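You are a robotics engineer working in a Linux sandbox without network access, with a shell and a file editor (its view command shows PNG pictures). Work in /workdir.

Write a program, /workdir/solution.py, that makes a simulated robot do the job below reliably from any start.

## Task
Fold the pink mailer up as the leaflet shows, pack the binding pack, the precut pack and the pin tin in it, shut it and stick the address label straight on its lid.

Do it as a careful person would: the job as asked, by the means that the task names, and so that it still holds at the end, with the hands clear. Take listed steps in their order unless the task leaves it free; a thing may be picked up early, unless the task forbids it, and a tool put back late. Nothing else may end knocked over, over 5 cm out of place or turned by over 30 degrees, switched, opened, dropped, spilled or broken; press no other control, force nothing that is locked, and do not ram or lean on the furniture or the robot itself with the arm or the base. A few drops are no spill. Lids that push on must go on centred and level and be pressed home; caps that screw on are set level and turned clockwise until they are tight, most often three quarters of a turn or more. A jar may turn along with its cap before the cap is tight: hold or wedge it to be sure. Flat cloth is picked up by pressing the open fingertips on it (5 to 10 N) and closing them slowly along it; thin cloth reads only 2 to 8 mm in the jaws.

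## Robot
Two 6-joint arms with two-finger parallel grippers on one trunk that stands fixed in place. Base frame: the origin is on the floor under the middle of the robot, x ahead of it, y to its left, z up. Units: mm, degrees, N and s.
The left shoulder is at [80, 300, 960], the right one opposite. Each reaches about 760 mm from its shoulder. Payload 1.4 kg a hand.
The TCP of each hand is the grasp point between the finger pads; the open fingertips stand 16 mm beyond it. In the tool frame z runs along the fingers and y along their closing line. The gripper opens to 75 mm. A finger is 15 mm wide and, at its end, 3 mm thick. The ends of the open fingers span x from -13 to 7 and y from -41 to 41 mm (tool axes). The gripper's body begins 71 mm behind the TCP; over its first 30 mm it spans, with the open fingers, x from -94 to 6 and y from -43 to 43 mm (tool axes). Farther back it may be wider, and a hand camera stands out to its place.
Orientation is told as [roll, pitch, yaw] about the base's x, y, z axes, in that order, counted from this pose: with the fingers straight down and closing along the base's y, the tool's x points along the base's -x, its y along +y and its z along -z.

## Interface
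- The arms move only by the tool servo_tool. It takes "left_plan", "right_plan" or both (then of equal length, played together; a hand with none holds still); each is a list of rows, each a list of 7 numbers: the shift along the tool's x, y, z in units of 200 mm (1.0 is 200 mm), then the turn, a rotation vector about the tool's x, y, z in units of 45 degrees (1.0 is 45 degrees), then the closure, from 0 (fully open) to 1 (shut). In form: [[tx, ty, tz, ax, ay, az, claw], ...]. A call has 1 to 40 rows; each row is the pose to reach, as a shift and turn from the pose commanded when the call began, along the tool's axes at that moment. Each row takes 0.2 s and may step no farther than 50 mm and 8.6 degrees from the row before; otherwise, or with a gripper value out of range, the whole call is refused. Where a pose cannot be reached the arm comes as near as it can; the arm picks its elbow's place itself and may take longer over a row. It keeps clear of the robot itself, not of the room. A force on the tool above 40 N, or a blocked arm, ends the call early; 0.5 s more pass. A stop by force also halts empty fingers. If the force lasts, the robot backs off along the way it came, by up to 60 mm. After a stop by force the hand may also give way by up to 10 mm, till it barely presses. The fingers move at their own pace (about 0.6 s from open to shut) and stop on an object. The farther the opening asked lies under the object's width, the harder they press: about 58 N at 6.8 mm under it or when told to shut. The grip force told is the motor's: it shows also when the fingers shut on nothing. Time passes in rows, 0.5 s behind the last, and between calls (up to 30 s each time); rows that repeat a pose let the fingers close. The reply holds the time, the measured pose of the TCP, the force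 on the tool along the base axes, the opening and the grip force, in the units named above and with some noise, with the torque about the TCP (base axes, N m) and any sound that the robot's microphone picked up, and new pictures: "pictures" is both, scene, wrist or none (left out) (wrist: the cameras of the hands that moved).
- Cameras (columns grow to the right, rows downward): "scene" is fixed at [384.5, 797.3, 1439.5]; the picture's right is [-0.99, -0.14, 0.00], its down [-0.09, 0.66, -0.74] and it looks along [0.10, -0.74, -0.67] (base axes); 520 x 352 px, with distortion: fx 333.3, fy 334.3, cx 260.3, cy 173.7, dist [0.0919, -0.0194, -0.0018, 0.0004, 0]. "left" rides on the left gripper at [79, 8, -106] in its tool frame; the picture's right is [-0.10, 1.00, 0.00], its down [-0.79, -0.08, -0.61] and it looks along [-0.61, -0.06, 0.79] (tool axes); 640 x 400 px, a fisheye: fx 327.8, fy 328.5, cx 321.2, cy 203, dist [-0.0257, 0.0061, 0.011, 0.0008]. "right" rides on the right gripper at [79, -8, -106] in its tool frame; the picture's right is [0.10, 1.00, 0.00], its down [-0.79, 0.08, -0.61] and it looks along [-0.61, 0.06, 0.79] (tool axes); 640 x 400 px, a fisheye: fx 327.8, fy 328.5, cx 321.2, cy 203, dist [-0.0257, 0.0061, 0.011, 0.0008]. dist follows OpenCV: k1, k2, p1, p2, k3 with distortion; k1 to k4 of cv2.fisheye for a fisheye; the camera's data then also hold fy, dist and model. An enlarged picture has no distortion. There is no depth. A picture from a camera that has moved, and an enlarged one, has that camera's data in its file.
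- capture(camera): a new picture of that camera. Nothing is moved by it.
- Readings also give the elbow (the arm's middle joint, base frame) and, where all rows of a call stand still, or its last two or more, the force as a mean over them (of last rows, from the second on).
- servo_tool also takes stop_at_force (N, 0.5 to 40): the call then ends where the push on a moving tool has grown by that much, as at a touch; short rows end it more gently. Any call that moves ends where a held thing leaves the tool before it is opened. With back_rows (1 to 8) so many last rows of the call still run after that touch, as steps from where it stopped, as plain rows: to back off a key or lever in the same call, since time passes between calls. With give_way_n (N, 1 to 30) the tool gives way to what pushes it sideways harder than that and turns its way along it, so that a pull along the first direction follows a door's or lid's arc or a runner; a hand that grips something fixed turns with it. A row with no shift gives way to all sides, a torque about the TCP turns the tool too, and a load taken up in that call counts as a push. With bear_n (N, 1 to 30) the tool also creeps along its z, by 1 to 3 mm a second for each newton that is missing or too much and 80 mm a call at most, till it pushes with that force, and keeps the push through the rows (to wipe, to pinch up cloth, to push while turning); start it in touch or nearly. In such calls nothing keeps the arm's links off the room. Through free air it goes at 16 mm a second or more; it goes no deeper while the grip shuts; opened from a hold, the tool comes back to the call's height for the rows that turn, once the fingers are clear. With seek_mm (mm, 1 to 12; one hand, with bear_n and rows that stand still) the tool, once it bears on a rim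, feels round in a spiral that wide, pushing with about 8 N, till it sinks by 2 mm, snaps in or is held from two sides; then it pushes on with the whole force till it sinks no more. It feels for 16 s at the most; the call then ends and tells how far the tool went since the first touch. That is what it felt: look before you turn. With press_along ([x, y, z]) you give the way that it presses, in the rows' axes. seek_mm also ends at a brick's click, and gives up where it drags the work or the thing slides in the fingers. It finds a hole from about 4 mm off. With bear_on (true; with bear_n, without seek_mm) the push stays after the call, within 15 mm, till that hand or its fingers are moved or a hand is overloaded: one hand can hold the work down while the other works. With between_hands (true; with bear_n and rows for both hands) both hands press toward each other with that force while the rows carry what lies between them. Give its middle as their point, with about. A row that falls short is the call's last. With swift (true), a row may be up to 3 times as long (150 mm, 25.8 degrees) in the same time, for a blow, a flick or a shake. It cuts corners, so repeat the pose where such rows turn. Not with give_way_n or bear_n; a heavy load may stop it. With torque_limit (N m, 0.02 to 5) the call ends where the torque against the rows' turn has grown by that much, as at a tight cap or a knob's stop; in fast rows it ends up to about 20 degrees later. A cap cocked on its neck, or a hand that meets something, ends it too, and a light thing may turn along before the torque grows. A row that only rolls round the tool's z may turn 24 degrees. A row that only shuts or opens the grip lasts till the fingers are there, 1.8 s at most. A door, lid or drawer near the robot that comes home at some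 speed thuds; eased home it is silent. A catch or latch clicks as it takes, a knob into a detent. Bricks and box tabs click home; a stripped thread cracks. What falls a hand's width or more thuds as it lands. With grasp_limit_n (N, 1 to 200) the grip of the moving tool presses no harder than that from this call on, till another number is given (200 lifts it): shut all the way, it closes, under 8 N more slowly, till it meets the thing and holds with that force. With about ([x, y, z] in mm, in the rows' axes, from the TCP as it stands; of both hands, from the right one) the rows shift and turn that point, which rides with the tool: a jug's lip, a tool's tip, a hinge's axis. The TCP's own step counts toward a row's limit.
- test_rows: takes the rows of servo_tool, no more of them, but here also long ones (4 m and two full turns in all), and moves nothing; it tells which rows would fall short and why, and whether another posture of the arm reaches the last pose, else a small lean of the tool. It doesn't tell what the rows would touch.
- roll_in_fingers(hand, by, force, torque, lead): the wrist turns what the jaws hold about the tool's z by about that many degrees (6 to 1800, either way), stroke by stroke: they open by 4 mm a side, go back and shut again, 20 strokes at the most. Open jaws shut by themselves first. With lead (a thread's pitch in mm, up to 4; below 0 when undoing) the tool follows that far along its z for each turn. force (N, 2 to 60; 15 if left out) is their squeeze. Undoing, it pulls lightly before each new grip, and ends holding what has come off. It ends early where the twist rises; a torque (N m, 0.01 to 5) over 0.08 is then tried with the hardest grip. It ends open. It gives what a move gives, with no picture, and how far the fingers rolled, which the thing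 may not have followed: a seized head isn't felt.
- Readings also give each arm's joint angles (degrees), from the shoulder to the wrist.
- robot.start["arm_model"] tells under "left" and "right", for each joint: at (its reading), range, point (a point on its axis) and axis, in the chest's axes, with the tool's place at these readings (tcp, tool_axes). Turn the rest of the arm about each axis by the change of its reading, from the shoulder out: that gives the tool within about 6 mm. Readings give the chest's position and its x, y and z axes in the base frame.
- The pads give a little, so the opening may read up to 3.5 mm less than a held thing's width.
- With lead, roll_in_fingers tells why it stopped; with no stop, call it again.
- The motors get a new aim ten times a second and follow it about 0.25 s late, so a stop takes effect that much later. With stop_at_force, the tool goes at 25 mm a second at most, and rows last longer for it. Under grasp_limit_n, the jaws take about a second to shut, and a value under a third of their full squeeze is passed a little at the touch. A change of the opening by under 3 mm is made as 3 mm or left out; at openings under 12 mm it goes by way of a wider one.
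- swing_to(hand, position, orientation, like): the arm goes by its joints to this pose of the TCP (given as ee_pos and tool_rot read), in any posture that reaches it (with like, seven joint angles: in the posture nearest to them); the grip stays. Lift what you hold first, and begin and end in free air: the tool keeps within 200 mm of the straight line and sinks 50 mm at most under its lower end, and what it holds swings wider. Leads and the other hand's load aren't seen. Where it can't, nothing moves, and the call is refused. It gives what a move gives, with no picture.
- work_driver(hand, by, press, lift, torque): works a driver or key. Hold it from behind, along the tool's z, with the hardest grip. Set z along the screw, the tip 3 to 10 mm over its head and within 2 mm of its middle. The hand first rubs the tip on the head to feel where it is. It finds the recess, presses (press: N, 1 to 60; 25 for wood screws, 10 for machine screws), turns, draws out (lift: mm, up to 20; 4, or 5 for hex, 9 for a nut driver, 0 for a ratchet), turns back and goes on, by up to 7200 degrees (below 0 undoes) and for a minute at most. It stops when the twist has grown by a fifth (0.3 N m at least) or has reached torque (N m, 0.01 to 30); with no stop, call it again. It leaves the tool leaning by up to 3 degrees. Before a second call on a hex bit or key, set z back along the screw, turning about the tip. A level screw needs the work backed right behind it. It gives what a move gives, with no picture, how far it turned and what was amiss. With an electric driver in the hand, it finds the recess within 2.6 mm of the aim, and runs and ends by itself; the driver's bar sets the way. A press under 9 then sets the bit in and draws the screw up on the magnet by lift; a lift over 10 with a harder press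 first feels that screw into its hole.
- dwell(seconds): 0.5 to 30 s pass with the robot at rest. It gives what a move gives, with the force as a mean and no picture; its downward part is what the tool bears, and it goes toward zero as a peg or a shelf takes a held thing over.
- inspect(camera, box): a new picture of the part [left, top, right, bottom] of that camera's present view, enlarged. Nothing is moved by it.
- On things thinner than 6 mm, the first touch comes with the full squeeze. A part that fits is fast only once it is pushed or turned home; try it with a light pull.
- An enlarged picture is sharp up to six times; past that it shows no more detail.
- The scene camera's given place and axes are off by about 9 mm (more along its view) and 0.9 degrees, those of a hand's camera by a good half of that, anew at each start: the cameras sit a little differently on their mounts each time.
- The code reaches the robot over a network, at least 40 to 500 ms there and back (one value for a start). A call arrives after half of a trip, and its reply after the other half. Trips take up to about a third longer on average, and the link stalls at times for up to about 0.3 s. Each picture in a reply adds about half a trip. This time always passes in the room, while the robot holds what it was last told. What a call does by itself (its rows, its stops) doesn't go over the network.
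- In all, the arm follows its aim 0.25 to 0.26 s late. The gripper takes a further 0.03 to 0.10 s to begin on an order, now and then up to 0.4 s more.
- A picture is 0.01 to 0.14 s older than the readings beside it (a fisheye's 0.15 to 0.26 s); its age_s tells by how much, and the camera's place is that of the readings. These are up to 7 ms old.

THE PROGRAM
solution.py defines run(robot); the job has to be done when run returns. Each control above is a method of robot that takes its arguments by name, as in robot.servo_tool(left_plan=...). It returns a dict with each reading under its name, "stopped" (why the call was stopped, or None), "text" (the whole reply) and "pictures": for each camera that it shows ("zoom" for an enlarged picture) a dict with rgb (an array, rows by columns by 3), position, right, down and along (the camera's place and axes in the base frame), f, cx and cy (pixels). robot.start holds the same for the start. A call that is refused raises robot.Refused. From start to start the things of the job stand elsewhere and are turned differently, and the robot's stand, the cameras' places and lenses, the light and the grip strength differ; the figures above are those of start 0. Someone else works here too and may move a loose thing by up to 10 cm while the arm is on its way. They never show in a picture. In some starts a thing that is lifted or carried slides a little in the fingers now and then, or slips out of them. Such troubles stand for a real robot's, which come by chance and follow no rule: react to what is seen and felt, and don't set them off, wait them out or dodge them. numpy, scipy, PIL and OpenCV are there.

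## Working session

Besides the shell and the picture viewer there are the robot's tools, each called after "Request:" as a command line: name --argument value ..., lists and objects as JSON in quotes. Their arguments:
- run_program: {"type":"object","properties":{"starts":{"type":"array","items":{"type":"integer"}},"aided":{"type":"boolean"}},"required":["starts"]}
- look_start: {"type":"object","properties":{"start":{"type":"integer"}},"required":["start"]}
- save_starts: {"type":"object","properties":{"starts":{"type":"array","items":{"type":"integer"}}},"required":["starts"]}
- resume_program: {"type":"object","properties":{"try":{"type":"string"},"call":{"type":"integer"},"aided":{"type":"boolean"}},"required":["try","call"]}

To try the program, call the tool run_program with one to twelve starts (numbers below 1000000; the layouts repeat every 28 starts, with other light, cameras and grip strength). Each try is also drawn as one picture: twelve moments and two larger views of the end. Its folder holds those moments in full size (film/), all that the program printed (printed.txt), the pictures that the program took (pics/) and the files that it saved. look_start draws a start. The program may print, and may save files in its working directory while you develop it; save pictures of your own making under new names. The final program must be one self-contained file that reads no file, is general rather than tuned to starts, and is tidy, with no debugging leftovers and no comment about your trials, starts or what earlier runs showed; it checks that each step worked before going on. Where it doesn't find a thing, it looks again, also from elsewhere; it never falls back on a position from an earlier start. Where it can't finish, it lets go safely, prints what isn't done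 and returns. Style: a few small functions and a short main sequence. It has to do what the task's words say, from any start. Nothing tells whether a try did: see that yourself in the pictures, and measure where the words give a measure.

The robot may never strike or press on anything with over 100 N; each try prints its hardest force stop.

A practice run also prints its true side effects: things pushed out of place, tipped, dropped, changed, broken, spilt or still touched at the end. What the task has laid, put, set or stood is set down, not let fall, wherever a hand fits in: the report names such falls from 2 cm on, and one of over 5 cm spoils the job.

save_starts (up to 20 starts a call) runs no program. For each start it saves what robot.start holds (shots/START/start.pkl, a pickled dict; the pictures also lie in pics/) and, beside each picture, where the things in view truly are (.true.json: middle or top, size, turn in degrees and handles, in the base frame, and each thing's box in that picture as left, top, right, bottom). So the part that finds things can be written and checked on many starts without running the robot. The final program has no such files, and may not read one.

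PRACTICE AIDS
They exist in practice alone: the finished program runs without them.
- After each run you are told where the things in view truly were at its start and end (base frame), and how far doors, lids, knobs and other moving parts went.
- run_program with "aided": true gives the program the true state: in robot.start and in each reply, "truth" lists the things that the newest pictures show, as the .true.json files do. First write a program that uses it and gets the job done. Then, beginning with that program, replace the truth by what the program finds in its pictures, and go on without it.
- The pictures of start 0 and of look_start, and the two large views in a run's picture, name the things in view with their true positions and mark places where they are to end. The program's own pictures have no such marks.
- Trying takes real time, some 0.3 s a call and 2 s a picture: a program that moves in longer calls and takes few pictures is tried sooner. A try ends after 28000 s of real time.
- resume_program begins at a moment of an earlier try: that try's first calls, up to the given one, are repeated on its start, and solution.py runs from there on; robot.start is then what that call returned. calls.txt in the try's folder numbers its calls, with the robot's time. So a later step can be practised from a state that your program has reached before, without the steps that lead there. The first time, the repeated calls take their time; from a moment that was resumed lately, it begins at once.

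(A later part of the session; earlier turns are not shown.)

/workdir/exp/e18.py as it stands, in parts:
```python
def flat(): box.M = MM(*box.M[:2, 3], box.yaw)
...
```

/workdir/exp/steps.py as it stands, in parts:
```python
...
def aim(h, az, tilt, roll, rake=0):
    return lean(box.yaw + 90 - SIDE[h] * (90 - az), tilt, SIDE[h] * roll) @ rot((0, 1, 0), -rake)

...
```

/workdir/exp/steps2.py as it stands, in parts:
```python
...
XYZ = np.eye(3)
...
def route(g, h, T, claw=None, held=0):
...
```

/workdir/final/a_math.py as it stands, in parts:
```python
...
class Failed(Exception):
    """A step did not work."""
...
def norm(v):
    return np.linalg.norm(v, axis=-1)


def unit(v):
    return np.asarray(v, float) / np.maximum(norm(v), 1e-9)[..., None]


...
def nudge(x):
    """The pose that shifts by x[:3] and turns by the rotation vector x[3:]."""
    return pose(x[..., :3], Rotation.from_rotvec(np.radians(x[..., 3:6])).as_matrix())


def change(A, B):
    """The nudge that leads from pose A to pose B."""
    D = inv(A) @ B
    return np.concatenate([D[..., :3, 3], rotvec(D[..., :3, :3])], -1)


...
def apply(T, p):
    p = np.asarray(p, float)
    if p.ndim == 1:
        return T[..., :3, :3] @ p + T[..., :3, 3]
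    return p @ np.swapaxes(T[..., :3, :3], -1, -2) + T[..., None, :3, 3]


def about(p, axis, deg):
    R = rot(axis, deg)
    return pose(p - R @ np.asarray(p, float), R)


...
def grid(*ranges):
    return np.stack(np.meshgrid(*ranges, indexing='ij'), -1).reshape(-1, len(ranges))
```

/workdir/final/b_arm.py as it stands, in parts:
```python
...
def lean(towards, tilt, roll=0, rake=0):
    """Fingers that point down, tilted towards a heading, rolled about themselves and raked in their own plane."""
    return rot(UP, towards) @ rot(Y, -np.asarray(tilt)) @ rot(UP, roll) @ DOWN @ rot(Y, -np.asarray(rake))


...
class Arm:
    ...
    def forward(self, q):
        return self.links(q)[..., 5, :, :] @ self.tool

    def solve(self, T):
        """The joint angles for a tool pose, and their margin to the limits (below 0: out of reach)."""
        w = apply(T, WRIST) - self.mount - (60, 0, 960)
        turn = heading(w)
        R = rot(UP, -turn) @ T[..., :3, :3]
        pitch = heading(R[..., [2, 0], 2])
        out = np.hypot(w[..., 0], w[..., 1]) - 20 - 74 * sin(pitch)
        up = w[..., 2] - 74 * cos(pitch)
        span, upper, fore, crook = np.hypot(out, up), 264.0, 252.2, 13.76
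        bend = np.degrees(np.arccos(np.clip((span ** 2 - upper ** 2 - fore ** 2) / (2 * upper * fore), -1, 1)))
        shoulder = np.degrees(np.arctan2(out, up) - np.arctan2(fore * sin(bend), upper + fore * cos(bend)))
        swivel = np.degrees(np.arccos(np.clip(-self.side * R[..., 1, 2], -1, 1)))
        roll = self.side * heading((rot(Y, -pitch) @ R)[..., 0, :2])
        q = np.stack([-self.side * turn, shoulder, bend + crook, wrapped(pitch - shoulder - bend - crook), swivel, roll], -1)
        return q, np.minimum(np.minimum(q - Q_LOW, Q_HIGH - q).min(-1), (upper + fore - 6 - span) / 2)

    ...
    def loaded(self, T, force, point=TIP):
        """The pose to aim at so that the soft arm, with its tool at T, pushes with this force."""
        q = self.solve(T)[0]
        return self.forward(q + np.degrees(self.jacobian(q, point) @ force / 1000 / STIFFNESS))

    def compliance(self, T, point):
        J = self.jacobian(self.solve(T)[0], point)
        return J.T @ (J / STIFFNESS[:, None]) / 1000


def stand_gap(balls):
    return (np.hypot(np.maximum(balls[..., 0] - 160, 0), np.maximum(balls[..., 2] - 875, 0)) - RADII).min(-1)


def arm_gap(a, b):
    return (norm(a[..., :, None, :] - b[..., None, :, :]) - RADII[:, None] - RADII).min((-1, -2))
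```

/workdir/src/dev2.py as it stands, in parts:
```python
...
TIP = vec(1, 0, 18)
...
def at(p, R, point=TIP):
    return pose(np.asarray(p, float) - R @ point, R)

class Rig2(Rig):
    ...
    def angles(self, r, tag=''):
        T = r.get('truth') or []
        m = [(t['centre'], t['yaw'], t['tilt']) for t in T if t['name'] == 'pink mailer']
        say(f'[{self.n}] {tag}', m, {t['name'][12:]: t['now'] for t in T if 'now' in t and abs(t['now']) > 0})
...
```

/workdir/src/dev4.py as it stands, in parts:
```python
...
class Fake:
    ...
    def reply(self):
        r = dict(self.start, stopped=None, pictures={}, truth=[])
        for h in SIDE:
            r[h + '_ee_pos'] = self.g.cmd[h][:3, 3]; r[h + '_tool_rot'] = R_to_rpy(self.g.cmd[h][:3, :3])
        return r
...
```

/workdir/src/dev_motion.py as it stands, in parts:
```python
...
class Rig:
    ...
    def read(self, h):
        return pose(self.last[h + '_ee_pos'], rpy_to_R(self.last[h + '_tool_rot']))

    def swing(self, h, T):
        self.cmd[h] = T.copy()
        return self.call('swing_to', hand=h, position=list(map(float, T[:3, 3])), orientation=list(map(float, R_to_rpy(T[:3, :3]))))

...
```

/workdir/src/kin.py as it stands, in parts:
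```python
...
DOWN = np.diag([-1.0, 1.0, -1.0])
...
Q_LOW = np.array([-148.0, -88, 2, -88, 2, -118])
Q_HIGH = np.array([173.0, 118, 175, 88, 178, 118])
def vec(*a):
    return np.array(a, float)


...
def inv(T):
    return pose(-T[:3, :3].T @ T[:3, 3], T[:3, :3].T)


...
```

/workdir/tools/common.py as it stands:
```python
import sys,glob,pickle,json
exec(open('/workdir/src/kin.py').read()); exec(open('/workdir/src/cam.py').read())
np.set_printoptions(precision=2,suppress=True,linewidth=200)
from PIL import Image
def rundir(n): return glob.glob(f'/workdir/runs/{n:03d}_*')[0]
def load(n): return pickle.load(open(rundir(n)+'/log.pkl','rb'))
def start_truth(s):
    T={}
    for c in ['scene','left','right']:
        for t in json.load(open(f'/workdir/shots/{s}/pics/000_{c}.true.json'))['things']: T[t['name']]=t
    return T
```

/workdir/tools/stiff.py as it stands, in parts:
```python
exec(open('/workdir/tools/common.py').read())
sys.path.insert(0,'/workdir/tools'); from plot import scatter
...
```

```bash
cd /workdir && sed -i 's/252\.2, 13\.76/252.24, 13.76/' final/b_arm.py && python3 --version && python3 - <<'E'
exec(open('/workdir/tools/common.py').read())
import re,collections
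seen=collections.OrderedDict()
for r in range(5,58):
    for d in glob.glob(f'/workdir/runs/{r:03d}_*'):
        try: L=pickle.load(open(d+'/log.pkl','rb'))
        except Exception as e: continue
        for e in L:
            for k,v in e[3].items():
                if k in('text','truth','pictures','time_s') or v is None: continue
                if re.match(r'(left|right)_(ee_pos|tool_rot|wrist_force|moment|finger_gap|grip_force|joint angles|elbow)$',k) or k.startswith('chest'): continue
                key=(e[1],k,re.sub(r'[-\d.]+','#',str(v))[:60])
                seen.setdefault(key,[r,e[0],str(v)[:230],0])[3]+=1
for k,v in seen.items(): print(k[:2],v)
E
```

```text
Python 3.13.15
('servo_tool', "right joints allow a turn about the tool's z of") [5, 1, '[120.0, -120.0]', 4283]
('servo_tool', "left joints allow a turn about the tool's z of") [5, 2, '[130.0, -100.0]', 5104]
('inspect', '1.54 times; it has an f, cx and cy of its own') [5, 17, '', 1]
('inspect', '2.37 times; it has an f, cx and cy of its own') [5, 19, '', 1]
('servo_tool', 'right hand out of reach, approached as far as the arm can') [5, 20, 'row 12 (row 12: joint 4 at its end (1 is at the shoulder); short by 12.0 mm and 1.0 degrees)', 4]
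('inspect', '2.98 times; it has an f, cx and cy of its own') [5, 27, '', 1]
('servo_tool', 'left_mean force') [6, 2, '[-0.63, 0.06, 0.48]', 1015]
('servo_tool', 'right_mean force') [6, 2, '[0.69, -0.19, 0.24]', 1015]
('inspect', '2.04 times; it has an f, cx and cy of its own') [7, 4, '', 3]
('capture', 'taken') [7, 10, '', 182]
('inspect', '2.23 times; it has an f, cx and cy of its own') [8, 13, '', 63]
('inspect', '3.70 times; it has an f, cx and cy of its own') [8, 27, '', 1]
('inspect', '3.30 times; it has an f, cx and cy of its own') [9, 12, '', 2]
('dwell', 'left_mean force') [10, 32, '[-1.03, -0.63, 0.46]', 170]
('dwell', 'right_mean force') [10, 32, '[-2.19, -4.19, 11.15]', 170]
('servo_tool', 'left hand out of reach, approached as far as the arm can') [11, 9, "row 11 (row 11: the arm would meet the robot's body; short by 10.0 mm and 3.0 degrees)", 3]
('servo_tool', 'right hand out of reach, approached as far as the arm can') [13, 1, 'row 21 (row 21: the arm would meet the other arm; short by 8.0 mm and 3.0 degrees)', 2]
('servo_tool', 'left hand out of reach, approached as far as the arm can') [13, 3, 'row 1 (row 1: the arm would meet the other arm; short by 9.0 mm and 5.0 degrees)', 9]
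('servo_tool', 'left hand out of reach, approached as far as the arm can') [18, 40, 'row 8 (row 8: joint 4 at its end (1 is at the shoulder); short by 3.0 mm and 2.0 degrees)', 15]
('inspect', '1.49 times; it has an f, cx and cy of its own') [20, 8, '', 1617]
('inspect', '2.48 times; it has an f, cx and cy of its own') [27, 24, '', 8]
('inspect', '2.00 times; it has an f, cx and cy of its own') [33, 100, '', 32]
('servo_tool', 'the right forearm leant on something, up to 10 N') [38, 123, '', 2]
('servo_tool', 'the right forearm leant on something, up to 6 N') [38, 130, '', 2]
('servo_tool', 'the right forearm leant on something, up to 8 N') [38, 131, '', 3]
('servo_tool', 'the right forearm leant on something, up to 11 N') [38, 132, '', 5]
('servo_tool', 'the right forearm leant on something, up to 12 N') [38, 134, '', 1]
('servo_tool', 'the right forearm leant on something, up to 9 N') [38, 140, '', 4]
('servo_tool', 'the right forearm leant on something, up to 7 N') [38, 142, '', 5]
('servo_tool', 'the left forearm leant on something, up to 8 N') [38, 200, '', 1]
('servo_tool', 'the left forearm leant on something, up to 10 N') [38, 201, '', 2]
('servo_tool', 'the left forearm leant on something, up to 16 N') [38, 202, '', 1]
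('servo_tool', 'the left forearm leant on something, up to 17 N') [38, 203, '', 1]
('servo_tool', 'the left forearm leant on something, up to 15 N') [38, 205, '', 1]
('servo_tool', 'the left forearm leant on something, up to 12 N') [38, 207, '', 1]
('servo_tool', 'stopped') [41, 225, 'stopped in row 4 (left hand): the held thing left the tool; the commanded pose is now the measured one', 17]
('servo_tool', 'stopped in row 4 (left hand)') [41, 225, 'the held thing left the tool; the commanded pose is now the measured one', 17]
('servo_tool', 'heard') [42, 234, 'click, click', 27]
('servo_tool', 'heard') [48, 407, 'thud', 1]
('servo_tool', 'stopped') [53, 634, 'stopped in row 3 (right hand): the held thing left the tool; the commanded pose is now the measured one', 1]
('servo_tool', 'stopped in row 3 (right hand)') [53, 634, 'the held thing left the tool; the commanded pose is now the measured one', 1]
('servo_tool', 'heard') [53, 635, 'thud, thud', 1]
('inspect', '2.16 times; it has an f, cx and cy of its own') [56, 609, '', 1]
('inspect', '2.32 times; it has an f, cx and cy of its own') [56, 614, '', 1]
('inspect', '2.10 times; it has an f, cx and cy of its own') [56, 615, '', 1]
('inspect', '4.45 times; it has an f, cx and cy of its own') [56, 616, '', 1]
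('inspect', '1.56 times; it has an f, cx and cy of its own') [56, 621, '', 1]
('inspect', '2.54 times; it has an f, cx and cy of its own') [57, 612, '', 18]
```

```bash
cd /workdir && cat > final/c_mailer.py <<'E'

# ---------------------------------------------------------------- the mailer

def mirrored(half):
    return half + [(-u, v) for u, v in half[::-1] if u]


def cut_pattern():
    """name -> (parent, point on the crease, way the panel lies from it, outline), as the blank lies flat."""
    panels = {
        'floor': (None, (0, 0), (0, 1), mirrored([(93.3, -58.5), (93.3, 58.5)])),
        'front': ('floor', (0, -58.5), (0, -1), mirrored([(0, -109.3), (7, -112.5), (10.2, -119.7), (90.6, -119.7), (91, -58.5)])),
        'back': ('floor', (0, 58.5), (0, 1), mirrored([(91, 58.5), (90.6, 120.5)])),
        'lid': ('back', (0, 120.5), (0, 1), mirrored([(85, 120.5), (85, 235.1)])),
        'tuck': ('lid', (0, 235.1), (0, 1), mirrored([(81, 235.1), (80.5, 273.6), (75.6, 283.6), (64.9, 291.2)]))}
    ear = [(91, 60.5), (139, 59.8), (144.8, 64.2), (144.7, 102.5), (120.3, 116.2), (91, 118.4)]
    wing = [(85, 121.5), (102.2, 127.3), (116.2, 138.5), (130.9, 157.3), (138.7, 172.6), (138.4, 211.2), (85, 230)]
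    for side, s in (('left ', -1), ('right ', 1)):
        for name, parent, crease, outline in (
                ('outer', 'floor', 93.3, [(93.3, -59.2), (155.4, -59.2), (155.4, 59.2), (93.3, 59.2)]),
                ('top', side + 'outer', 155.4, [(155.4, -56.3), (160.1, -56.3), (160.1, 56.3), (155.4, 56.3)]),
                ('inner', side + 'top', 160.1, [(160.1, -56.1), (220, -53.2), (220, 53.2), (160.1, 56.1)]),
                ('front ear', 'front', 91, [(u, -v) for u, v in ear]),
                ('back ear', 'back', 91, ear),
                ('wing', 'lid', 85, wing)):
            panels[side + name] = (parent, (s * crease, 0), (s, 0), [(s * u, v) for u, v in outline])
    return panels


def panel_map():
    """The index of the panel at each half millimetre of the blank, -1 beside it."""
    image = np.full((1200, 1200), -1, np.int16)
    for k, panel in enumerate(PANELS.values()):
        cv2.fillPoly(image, [np.int32(np.round(2 * np.array(panel[3]) + 600))], k)
    return image


def panel_at(p):
    cell = np.clip(np.round(2 * p[..., :2] + 600), 0, 1199).astype(int)
    return PANEL_MAP[cell[..., 1], cell[..., 0]]


def rim_points(spacing=5):
    """Points along all panels' edges: their panel, their place and the way out of the panel."""
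    rows = []
    for k, panel in enumerate(PANELS.values()):
        corners = np.array(panel[3], float)
        turning = np.sign(cv2.contourArea(np.float32(corners), True))
        for a, b in zip(corners, np.roll(corners, -1, 0)):
            n = int(norm(b - a) / spacing)
            out = turning * unit((b - a)[::-1] * (1, -1))
            rows += [(k, *(a + (b - a) * (i + 0.5) / n), 1, *out, 0) for i in range(n)]
    rows = np.array(rows)
    return rows[:, 0].astype(int), rows[:, 1:4], rows[:, 4:]


def folded(angles):
    """Where each panel's flat points go, in the mailer's frame, when the creases stand at these angles."""
    frames = {None: EYE}
    for name, (parent, point, (u, v), _) in PANELS.items():
        frames[name] = frames[parent] @ about((*point, 1), (v, -u, 0), angles.get(name, 0))
    return np.array([frames[name] for name in PANELS])


def placed(frames, panel, points):
    return np.einsum('nij,nj->ni', frames[panel, :3, :3], points) + frames[panel, :3, 3]


def panel_frame(name, angles):
    return folded(angles)[NAMES.index(name)]


def surface(angles):
    return placed(folded(angles), panel_at(SURFACE), SURFACE)


PANELS = cut_pattern()
NAMES = list(PANELS)
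PANEL_MAP = panel_map()
RIM_PANEL, RIM, RIM_OUT = rim_points()
SURFACE = np.vstack([grid(np.arange(-216, 217, 12), np.arange(-114, 292, 12), [1]), (RIM - 1.5 * RIM_OUT)[::3]])
SURFACE = SURFACE[panel_at(SURFACE) >= 0]
HEART = vec(0, 55, 0)


class Crease:
    """A crease, in the mailer's frame; angles count from the flat flap towards the side it folds to."""

    def __init__(self, name, along, angles):
        parent, point, (u, v), _ = PANELS[name]
        F = panel_frame(parent, angles)
        self.origin = apply(F, vec(*point, 1) + along * vec(abs(v), abs(u), 0))
        self.flat, self.normal = F[:3, :3] @ (u, v, 0), F[:3, 2]

    def way(self, angle):
        return self.flat * cos(angle) + self.normal * sin(angle)

    def point(self, out, up):
        return self.origin + self.flat * out + self.normal * up

    def arc(self, angle, radius, behind=0):
        return self.origin + self.way(angle) * radius - self.way(angle + 90) * behind


class Mailer:
    """What is known of the mailer: its pose and its creases' angles."""

    def __init__(self, M):
        self.M, self.angles = M, dict.fromkeys(NAMES[1:], 0.0)

    def points(self):
        return apply(self.M, surface(self.angles))

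E
cat > final/d_rig.py <<'E'

# ---------------------------------------------------------------- moving the hands

class Hand(Arm):
    """One arm with its gripper. Poses are true ones; its flaws tell how they differ from the motors' readings."""

    def __init__(self, rig, name, side):
        super().__init__(side)
        self.rig, self.name = rig, name
        self.flaws = np.zeros(18)
        self.aim, self.gap = self.reading(), self.opening()
        self.camera = inv(self.aim) @ camera_pose(rig.reply['pictures'][name])
        self.grip = None

    @property
    def other(self):
        return self.rig.right if self.side > 0 else self.rig.left

    def reading(self):
        turn = Rotation.from_euler('xyz', self.rig.reply[self.name + '_tool_rot'], degrees=True)
        return pose(self.rig.reply[self.name + '_ee_pos'], turn.as_matrix() @ DOWN)

    def opening(self):
        return self.rig.reply[self.name + '_finger_gap']

    def joints(self):
        q = self.solve(self.reading())[0]
        return q + slack(q, self.flaws)

    def pose(self):
        return self.forward(self.joints())

    def target(self):
        q = self.solve(self.aim)[0]
        return self.forward(q + slack(q, self.flaws))

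    def motor_pose(self, T):
        q, margin = self.solve(T)
        if margin < -6:
            raise Failed(f'the {self.name} hand cannot reach its work')
        return self.forward(q - slack(q - slack(q, self.flaws), self.flaws))

    def move(self, *stops, **options):
        return self.rig.move({self: stops}, **options)

    def set_gap(self, gap, hold=2, **options):
        return self.move((self.target(), gap), hold=hold, **options)

    def pinch(self, force):
        """Shuts the fingers where they are; returns the thickness of what they hold."""
        self.set_gap(0, hold=6, grasp_limit_n=force)
        return self.opening()

    def settle(self):
        """Tells the robot the aimed pose outright, so that small steps do not add up to an error."""
        turn = Rotation.from_matrix(self.aim[:3, :3] @ DOWN).as_euler('xyz', degrees=True)
        try:
            self.rig.call('swing_to', hand=self.name, position=self.aim[:3, 3].tolist(), orientation=turn.tolist())
        except self.rig.robot.Refused:
            pass

    def steer(self, stops, frame=EYE, push=None, limit=4, within=99, point=TIP, **options):
        """Follows stops (pose, gap, directions); the push along the directions grows until the tool keeps up."""
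        push = np.zeros(len(stops[0][2])) if push is None else push
        for T, gap, ways in stops:
            for _ in range(4):
                F = frame() if callable(frame) else frame
                D = np.asarray(ways) @ F[:3, :3].T
                self.move((self.loaded(F @ T, push @ D, point), gap), **options)
                lag = D @ (apply(F @ T, point) - apply(self.pose(), point))
                push = push + 0.7 * np.linalg.solve(D @ self.compliance(F @ T, point) @ D.T, lag)
                push *= min(1, limit / (norm(push) + 1e-9))
                if norm(lag) < within:
                    break
        return push

    def reach(self, T, within=2, **options):
        self.steer([(T, self.gap, XYZ)], limit=3, within=within, hold=1, **options)

    def travel(self, T, gap=None, load=0):
        """Goes through free air to T, round whatever is in the way; load is the radius of what the hand carries."""
        gap = self.gap if gap is None else gap
        postures = find_route(self, self.solve(self.target())[0], self.solve(T)[0], max(gap, self.gap), load)
        self.move(*[(P, gap) for P in self.forward(postures[1:-1])], (T, gap), step=45)
        self.settle()

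    def rest(self):
        self.travel(at((300, 330 * self.side, 930), lean(0, 0)))


def slack(q, flaws):
    return flaws[:6] + flaws[12:] * np.radians(q - Q_MIDDLE)


class Rig:
    """The robot, and what it knows of its workplace."""

    def __init__(self, robot):
        self.robot, self.reply, self.heard = robot, robot.start, ''
        self.hands = self.left, self.right = Hand(self, 'left', 1), Hand(self, 'right', -1)
        self.scene = View(robot.start['pictures']['scene'])
        self.scene_flaws = np.zeros(6)
        self.tints, self.sightings = {}, []
        self.box = self.bench = None
        self.packs, self.places = {}, {}

    def call(self, tool, **arguments):
        reply = getattr(self.robot, tool)(**arguments)
        if 'left_ee_pos' in reply:
            self.reply = reply
        self.heard += reply.get('heard') or ''
        return reply

    def wait(self, seconds):
        self.call('dwell', seconds=seconds)

    def move(self, paths, step=25, hold=0, careful=False, **options):
        """Moves hands together along their stops, each a pose or (pose, gap); careful: a lost hold is a failure."""
        ends = {}
        for hand, stops in paths.items():
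            stops = [s if isinstance(s, tuple) else (s, hand.gap) for s in stops]
            ends[hand] = [(hand.motor_pose(T), gap) for T, gap in stops]
        rows = in_rows(ends, step, hold)
        for _ in range(40):
            count = self.play({hand: r[:40] for hand, r in rows.items()}, options)
            lost = self.reply['stopped']
            if lost:
                kept = {hand: [(hand.aim, hand.gap)] * len(next(iter(rows.values()))) for hand in self.hands}
                for hand in self.hands:
                    hand.aim = hand.reading()
                if careful or 'held thing' not in lost:
                    raise Failed(lost)
                rows = in_rows({hand: r[count - 1:] for hand, r in (kept | rows).items()}, 45, 0)
            else:
                rows = {hand: r[count:] for hand, r in rows.items()}
            if not all(rows.values()):
                return

    def play(self, rows, options):
        """Plays up to 40 rows; returns how many were begun."""
        plans = {}
        for hand, stops in rows.items():
            steps = change(hand.aim, np.array([T for T, _ in stops])) / (200, 200, 200, 45, 45, 45)
            plans[hand.name + '_plan'] = np.c_[steps, [np.clip(1 - gap / 75, 0, 1) for _, gap in stops]].tolist()
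            hand.aim, hand.gap = stops[-1]
        reply = self.call('servo_tool', **plans, **options)
        for hand in rows:
            if any(key.startswith(hand.name + ' hand out of reach') for key in reply):
                hand.aim = hand.reading()
                raise Failed(f'the {hand.name} hand fell short of its way')
        words = (reply['stopped'] or '').split()
        return int(words[words.index('row') + 1].rstrip(':')) if 'row' in words else len(stops)


def in_rows(ends, step, hold):
    """Cuts the hands' stops into rows that are short enough for the robot."""
    starts = {hand: [(hand.aim, hand.gap)] + stops[:-1] for hand, stops in ends.items()}
    legs = {hand: change(*(np.array([T for T, _ in stops]) for stops in (starts[hand], ends[hand]))) for hand in ends}
    turn = 8.4 if step > 40 else 7
    counts = np.max([np.maximum(norm(d[:, :3]) / step, norm(d[:, 3:]) / turn) for d in legs.values()], 0).astype(int) + 1
    rows = {hand: [(T @ nudge(d * i / n), gap + (last - gap) * i / n)
                   for (T, gap), (_, last), d, n in zip(starts[hand], ends[hand], legs[hand], counts) for i in range(1, n + 1)]
            for hand in ends}
    return {hand: r + r[-1:] * hold for hand, r in rows.items()}


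def find_route(hand, first, last, gap, load):
    """Postures that lead from one to another, clear of the table, what is on it, the stand and the other arm."""
    rig = hand.rig
    things = cKDTree(np.vstack([(0, 0, 0)] + [thing.points() for thing in (rig.box, rig.bench) if thing]))
    other = hand.other.balls(hand.other.joints())
    fingers = [(0, y, z) for y in (gap / 2, -gap / 2) for z in (10, -25)] + [(-45, 0, -35), (0, 0, 10)]
    radii = np.r_[RADII, 9, 14, 9, 14, 20, load]

    def judge(vias):
        ends = [first, *np.clip(vias, Q_LOW + 8, Q_HIGH - 8).reshape(-1, 6), last]
        q = np.vstack([first] + [np.linspace(a, b, int(abs(b - a).max() / 3.5) + 2)[1:] for a, b in zip(ends, ends[1:])])
        balls, tool = hand.balls(q), hand.forward(q)
        centres = np.concatenate([balls, apply(tool, fingers)], 1)
        room = np.minimum(things.query(centres, distance_upper_bound=150)[0], centres[..., 2] - TABLE) - radii
        room = np.min([room.min(1), stand_gap(balls), arm_gap(balls, other)], 0)
        wanted = np.minimum(*(room[k] + 0.2 * norm(tool[:, :3, 3] - tool[k, :3, 3]) for k in (0, -1)))
        return (room - np.minimum(wanted, 25)).min(), q

    drawn, chance = vec(0, -22, 8, 10, 0, 0), np.random.default_rng(0)
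    plain = [np.empty((0, 6)), [first + drawn, last + drawn], [first + drawn], [last + drawn]]
    wider = ([q + k * drawn + chance.normal(0, 5 * k, 6) * (1, 0.6, 1.5, 2, 2, 2) for q in (first, last)]
             for k in np.linspace(0.5, 3, 150))
    best = (-np.inf, None)
    for vias in itertools.chain(plain, wider):
        best = max(best, judge(np.array(vias)), key=lambda route: route[0])
        if best[0] > -4:
            break
    return best[1]

E
cat > final/e_view.py <<'E'

# ---------------------------------------------------------------- pictures

def camera_pose(picture):
    u, _, vt = np.linalg.svd(np.column_stack([picture['right'], picture['down'], picture['along']]))
    return pose(picture['position'], u @ vt)


class View:
    """A picture with its lens; T is the camera's pose."""

    def __init__(self, picture):
        self.rgb, self.T = picture['rgb'], camera_pose(picture)
        self.focus = vec(picture['f'], picture.get('fy') or picture['f'])
        self.centre = vec(picture['cx'], picture['cy'])
        self.fisheye = picture.get('model') == 'fisheye'
        self.lens = picture.get('dist') or [0] * 5

    def project(self, points):
        p = (points - self.T[:3, 3]) @ self.T[:3, :3]
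        k = self.lens
        if self.fisheye:
            angle = np.arctan2(norm(p[..., :2]), p[..., 2])
            xy = unit(p[..., :2]) * (angle * np.polyval([*k[3::-1], 1], np.minimum(angle ** 2, 1.8)))[..., None]
        else:
            xy = p[..., :2] / np.maximum(p[..., 2:], 1)
            r2 = np.minimum((xy ** 2).sum(-1, keepdims=True), 2)
            xy = xy * (np.polyval([k[4], k[1], k[0], 1], r2) + 2 * xy @ [[k[3]], [k[2]]]) + r2 * (k[3], k[2])
        return np.float32(xy * self.focus + self.centre)

    def sample(self, image, pixels, outside=0):
        """The image's values at these pixels (an array of rows of them)."""
        return cv2.remap(image, pixels, None, cv2.INTER_LINEAR, borderValue=outside)

    def develop(self, tint, hands):
        """Takes the colour cast out, and marks what is pink and what the robot hides."""
        self.colour = cv2.GaussianBlur(np.float32(self.rgb / tint), (0, 0), 0.7)
        self.light = self.colour.mean(2)
        self.red, self.blue = ((self.colour[..., k] - self.colour[..., 1]) / (self.light + 20) for k in (0, 2))
        self.pink = np.min([self.red + self.blue, 4 * self.blue + 0.25, 2.5 * self.red], 0)
        self.open = np.ones(self.light.shape, np.float32)
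        for hand in hands:
            self.hide(hand)
        return self

    def hide(self, hand):
        balls, tool = hand.balls(hand.joints()), hand.pose()
        away = norm(balls - self.T[:3, 3])
        ahead = (balls - self.T[:3, 3]) @ self.T[:3, 2] > 0.4 * away
        for p, distance, radius in list(zip(self.project(balls), away, 1.2 * RADII + 4))[2:]:
            if distance > 2 * radius and ahead[np.argmax(away == distance)] and abs(p).max() < 5000:
                cv2.circle(self.open, np.int32(p).tolist(), int(self.focus[0] * radius / distance), 0, -1)
        for s in (1, -1):
            corners = [(x, s * (hand.opening() / 2 + y), z) for x, z, thick in FINGER for y in (-1, thick + 1)]
            points = apply(tool, corners)
            if ((points - self.T[:3, 3]) @ self.T[:3, 2]).min() > 10:
                hull = cv2.convexHull(np.int32(self.project(points)))
                cv2.fillConvexPoly(self.open, hull, 0)
                cv2.polylines(self.open, [hull], True, 0, int(6 * self.focus[0] / away[0]) + 1)


FINGER = [(7, 18, 3), (-5, 18, 3), (7, -26, 14), (-55, -35, 14), (7, -48, 22), (-94, -48, 22)]


def tint_of(rgb):
    """The colour cast of a picture, from its bright and nearly grey parts."""
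    pixels = cv2.blur(np.float32(rgb), (3, 3))[::4, ::4].reshape(-1, 3) + 4
    red, _, blue = np.log(pixels / pixels[:, 1:2]).T
    grey = (pixels[:, 1] > 90) & (pixels.max(1) < 250) & (red + blue < 0.1) & (abs(red - 0.1) < 0.2) & (blue > -0.4)
    if grey.sum() < 50:
        return vec(1.1, 1, 0.9)
    return np.exp([np.median(red[grey]), 0, np.percentile(blue[grey], 65)])


def photograph(rig, camera, reply):
    """The reply's picture, from where the camera truly is."""
    view = View(next(iter(reply['pictures'].values())))
    if camera == 'scene':
        view.T = rig.scene.T @ nudge(rig.scene_flaws) @ inv(rig.scene.T) @ view.T
    else:
        hand = getattr(rig, camera)
        view.T = hand.pose() @ hand.camera @ nudge(hand.flaws[6:12])
    return view.develop(rig.tints.setdefault(camera, tint_of(view.rgb)), rig.hands)


def hand_view(hand):
    return photograph(hand.rig, hand.name, hand.rig.call('capture', camera=hand.name))


def scene_view(rig, points=None):
    """The scene camera's picture, enlarged about these points if any are given."""
    if points is None:
        return photograph(rig, 'scene', rig.call('capture', camera='scene'))
    pixels, size = rig.scene.project(points), rig.scene.rgb.shape[1::-1]
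    low, high = np.clip(pixels.min(0) - 20, 0, np.subtract(size, 60)), np.clip(pixels.max(0) + 20, 60, size)
    return photograph(rig, 'scene', rig.call('inspect', camera='scene', box=np.int32([*low, *high]).tolist()))

E
python3 - <<'E'
import pickle
st=pickle.load(open('/workdir/shots/0/start.pkl','rb'))
print({k:(type(v).__name__, v if k!='rgb' else v.dtype) for k,v in st['pictures']['scene'].items()}); print(st.keys())
import glob
L=pickle.load(open(glob.glob('/workdir/runs/056_*')[0]+'/log.pkl','rb'))
for e in L:
    if e[0] in (609,615): print(e[1],e[2],list(e[3].keys()),{c:{k:v for k,v in p.items() if k!='rgb'} for c,p in e[3]['pictures'].items()})
E
```

```text
{'position': ('ndarray', array([ 384.5,  797.3, 1439.5])), 'right': ('ndarray', array([-0.9908, -0.1352,  0.    ])), 'down': ('ndarray', array([-0.0903,  0.6617, -0.7443])), 'along': ('ndarray', array([ 0.1006, -0.7375, -0.6678])), 'f': ('float', 333.3), 'cx': ('float', 260.3), 'cy': ('float', 173.7), 'fy': ('float', 334.3), 'dist': ('ndarray', array([ 0.0919, -0.0194, -0.0018,  0.0004,  0.    ])), 'model': ('str', 'radial'), 'age_s': ('float', 0.035), 'rgb': ('ndarray', dtype('uint8'))}
dict_keys(['stopped', 'text', 'time_s', 'left_ee_pos', 'left_tool_rot', 'left_wrist_force', 'left_moment', 'left_finger_gap', 'left_grip_force', 'left_joint angles', 'left_elbow', 'right_ee_pos', 'right_tool_rot', 'right_wrist_force', 'right_moment', 'right_finger_gap', 'right_grip_force', 'right_joint angles', 'right_elbow', 'chest position', 'chest axes', 'pictures', 'arm_model'])
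inspect {'camera': 'right', 'box': [200, 0, 440, 200]} ['stopped', 'text', '2.16 times; it has an f, cx and cy of its own', 'truth', 'pictures'] {'zoom': {'position': array([ 386.1, -139. , 1000.8]), 'right': array([-0.106 ,  0.9942, -0.0163]), 'down': array([0.5806, 0.0752, 0.8108]), 'along': array([ 0.8073,  0.0765, -0.5852]), 'f': 707.7, 'cx': 323.3, 'cy': 593.4, 'age_s': 0.207}}
inspect {'camera': 'scene', 'box': [60, 50, 230, 220]} ['stopped', 'text', '2.10 times; it has an f, cx and cy of its own', 'truth', 'pictures'] {'zoom': {'position': array([ 137.7,  760.2, 1330.6]), 'right': array([-0.8896, -0.4567,  0.    ]), 'down': array([-0.258 ,  0.5024, -0.8252]), 'along': array([ 0.3769, -0.7341, -0.5648]), 'f': 745.0, 'cx': 496.7, 'cy': 256.0, 'age_s': 0.118}}
```

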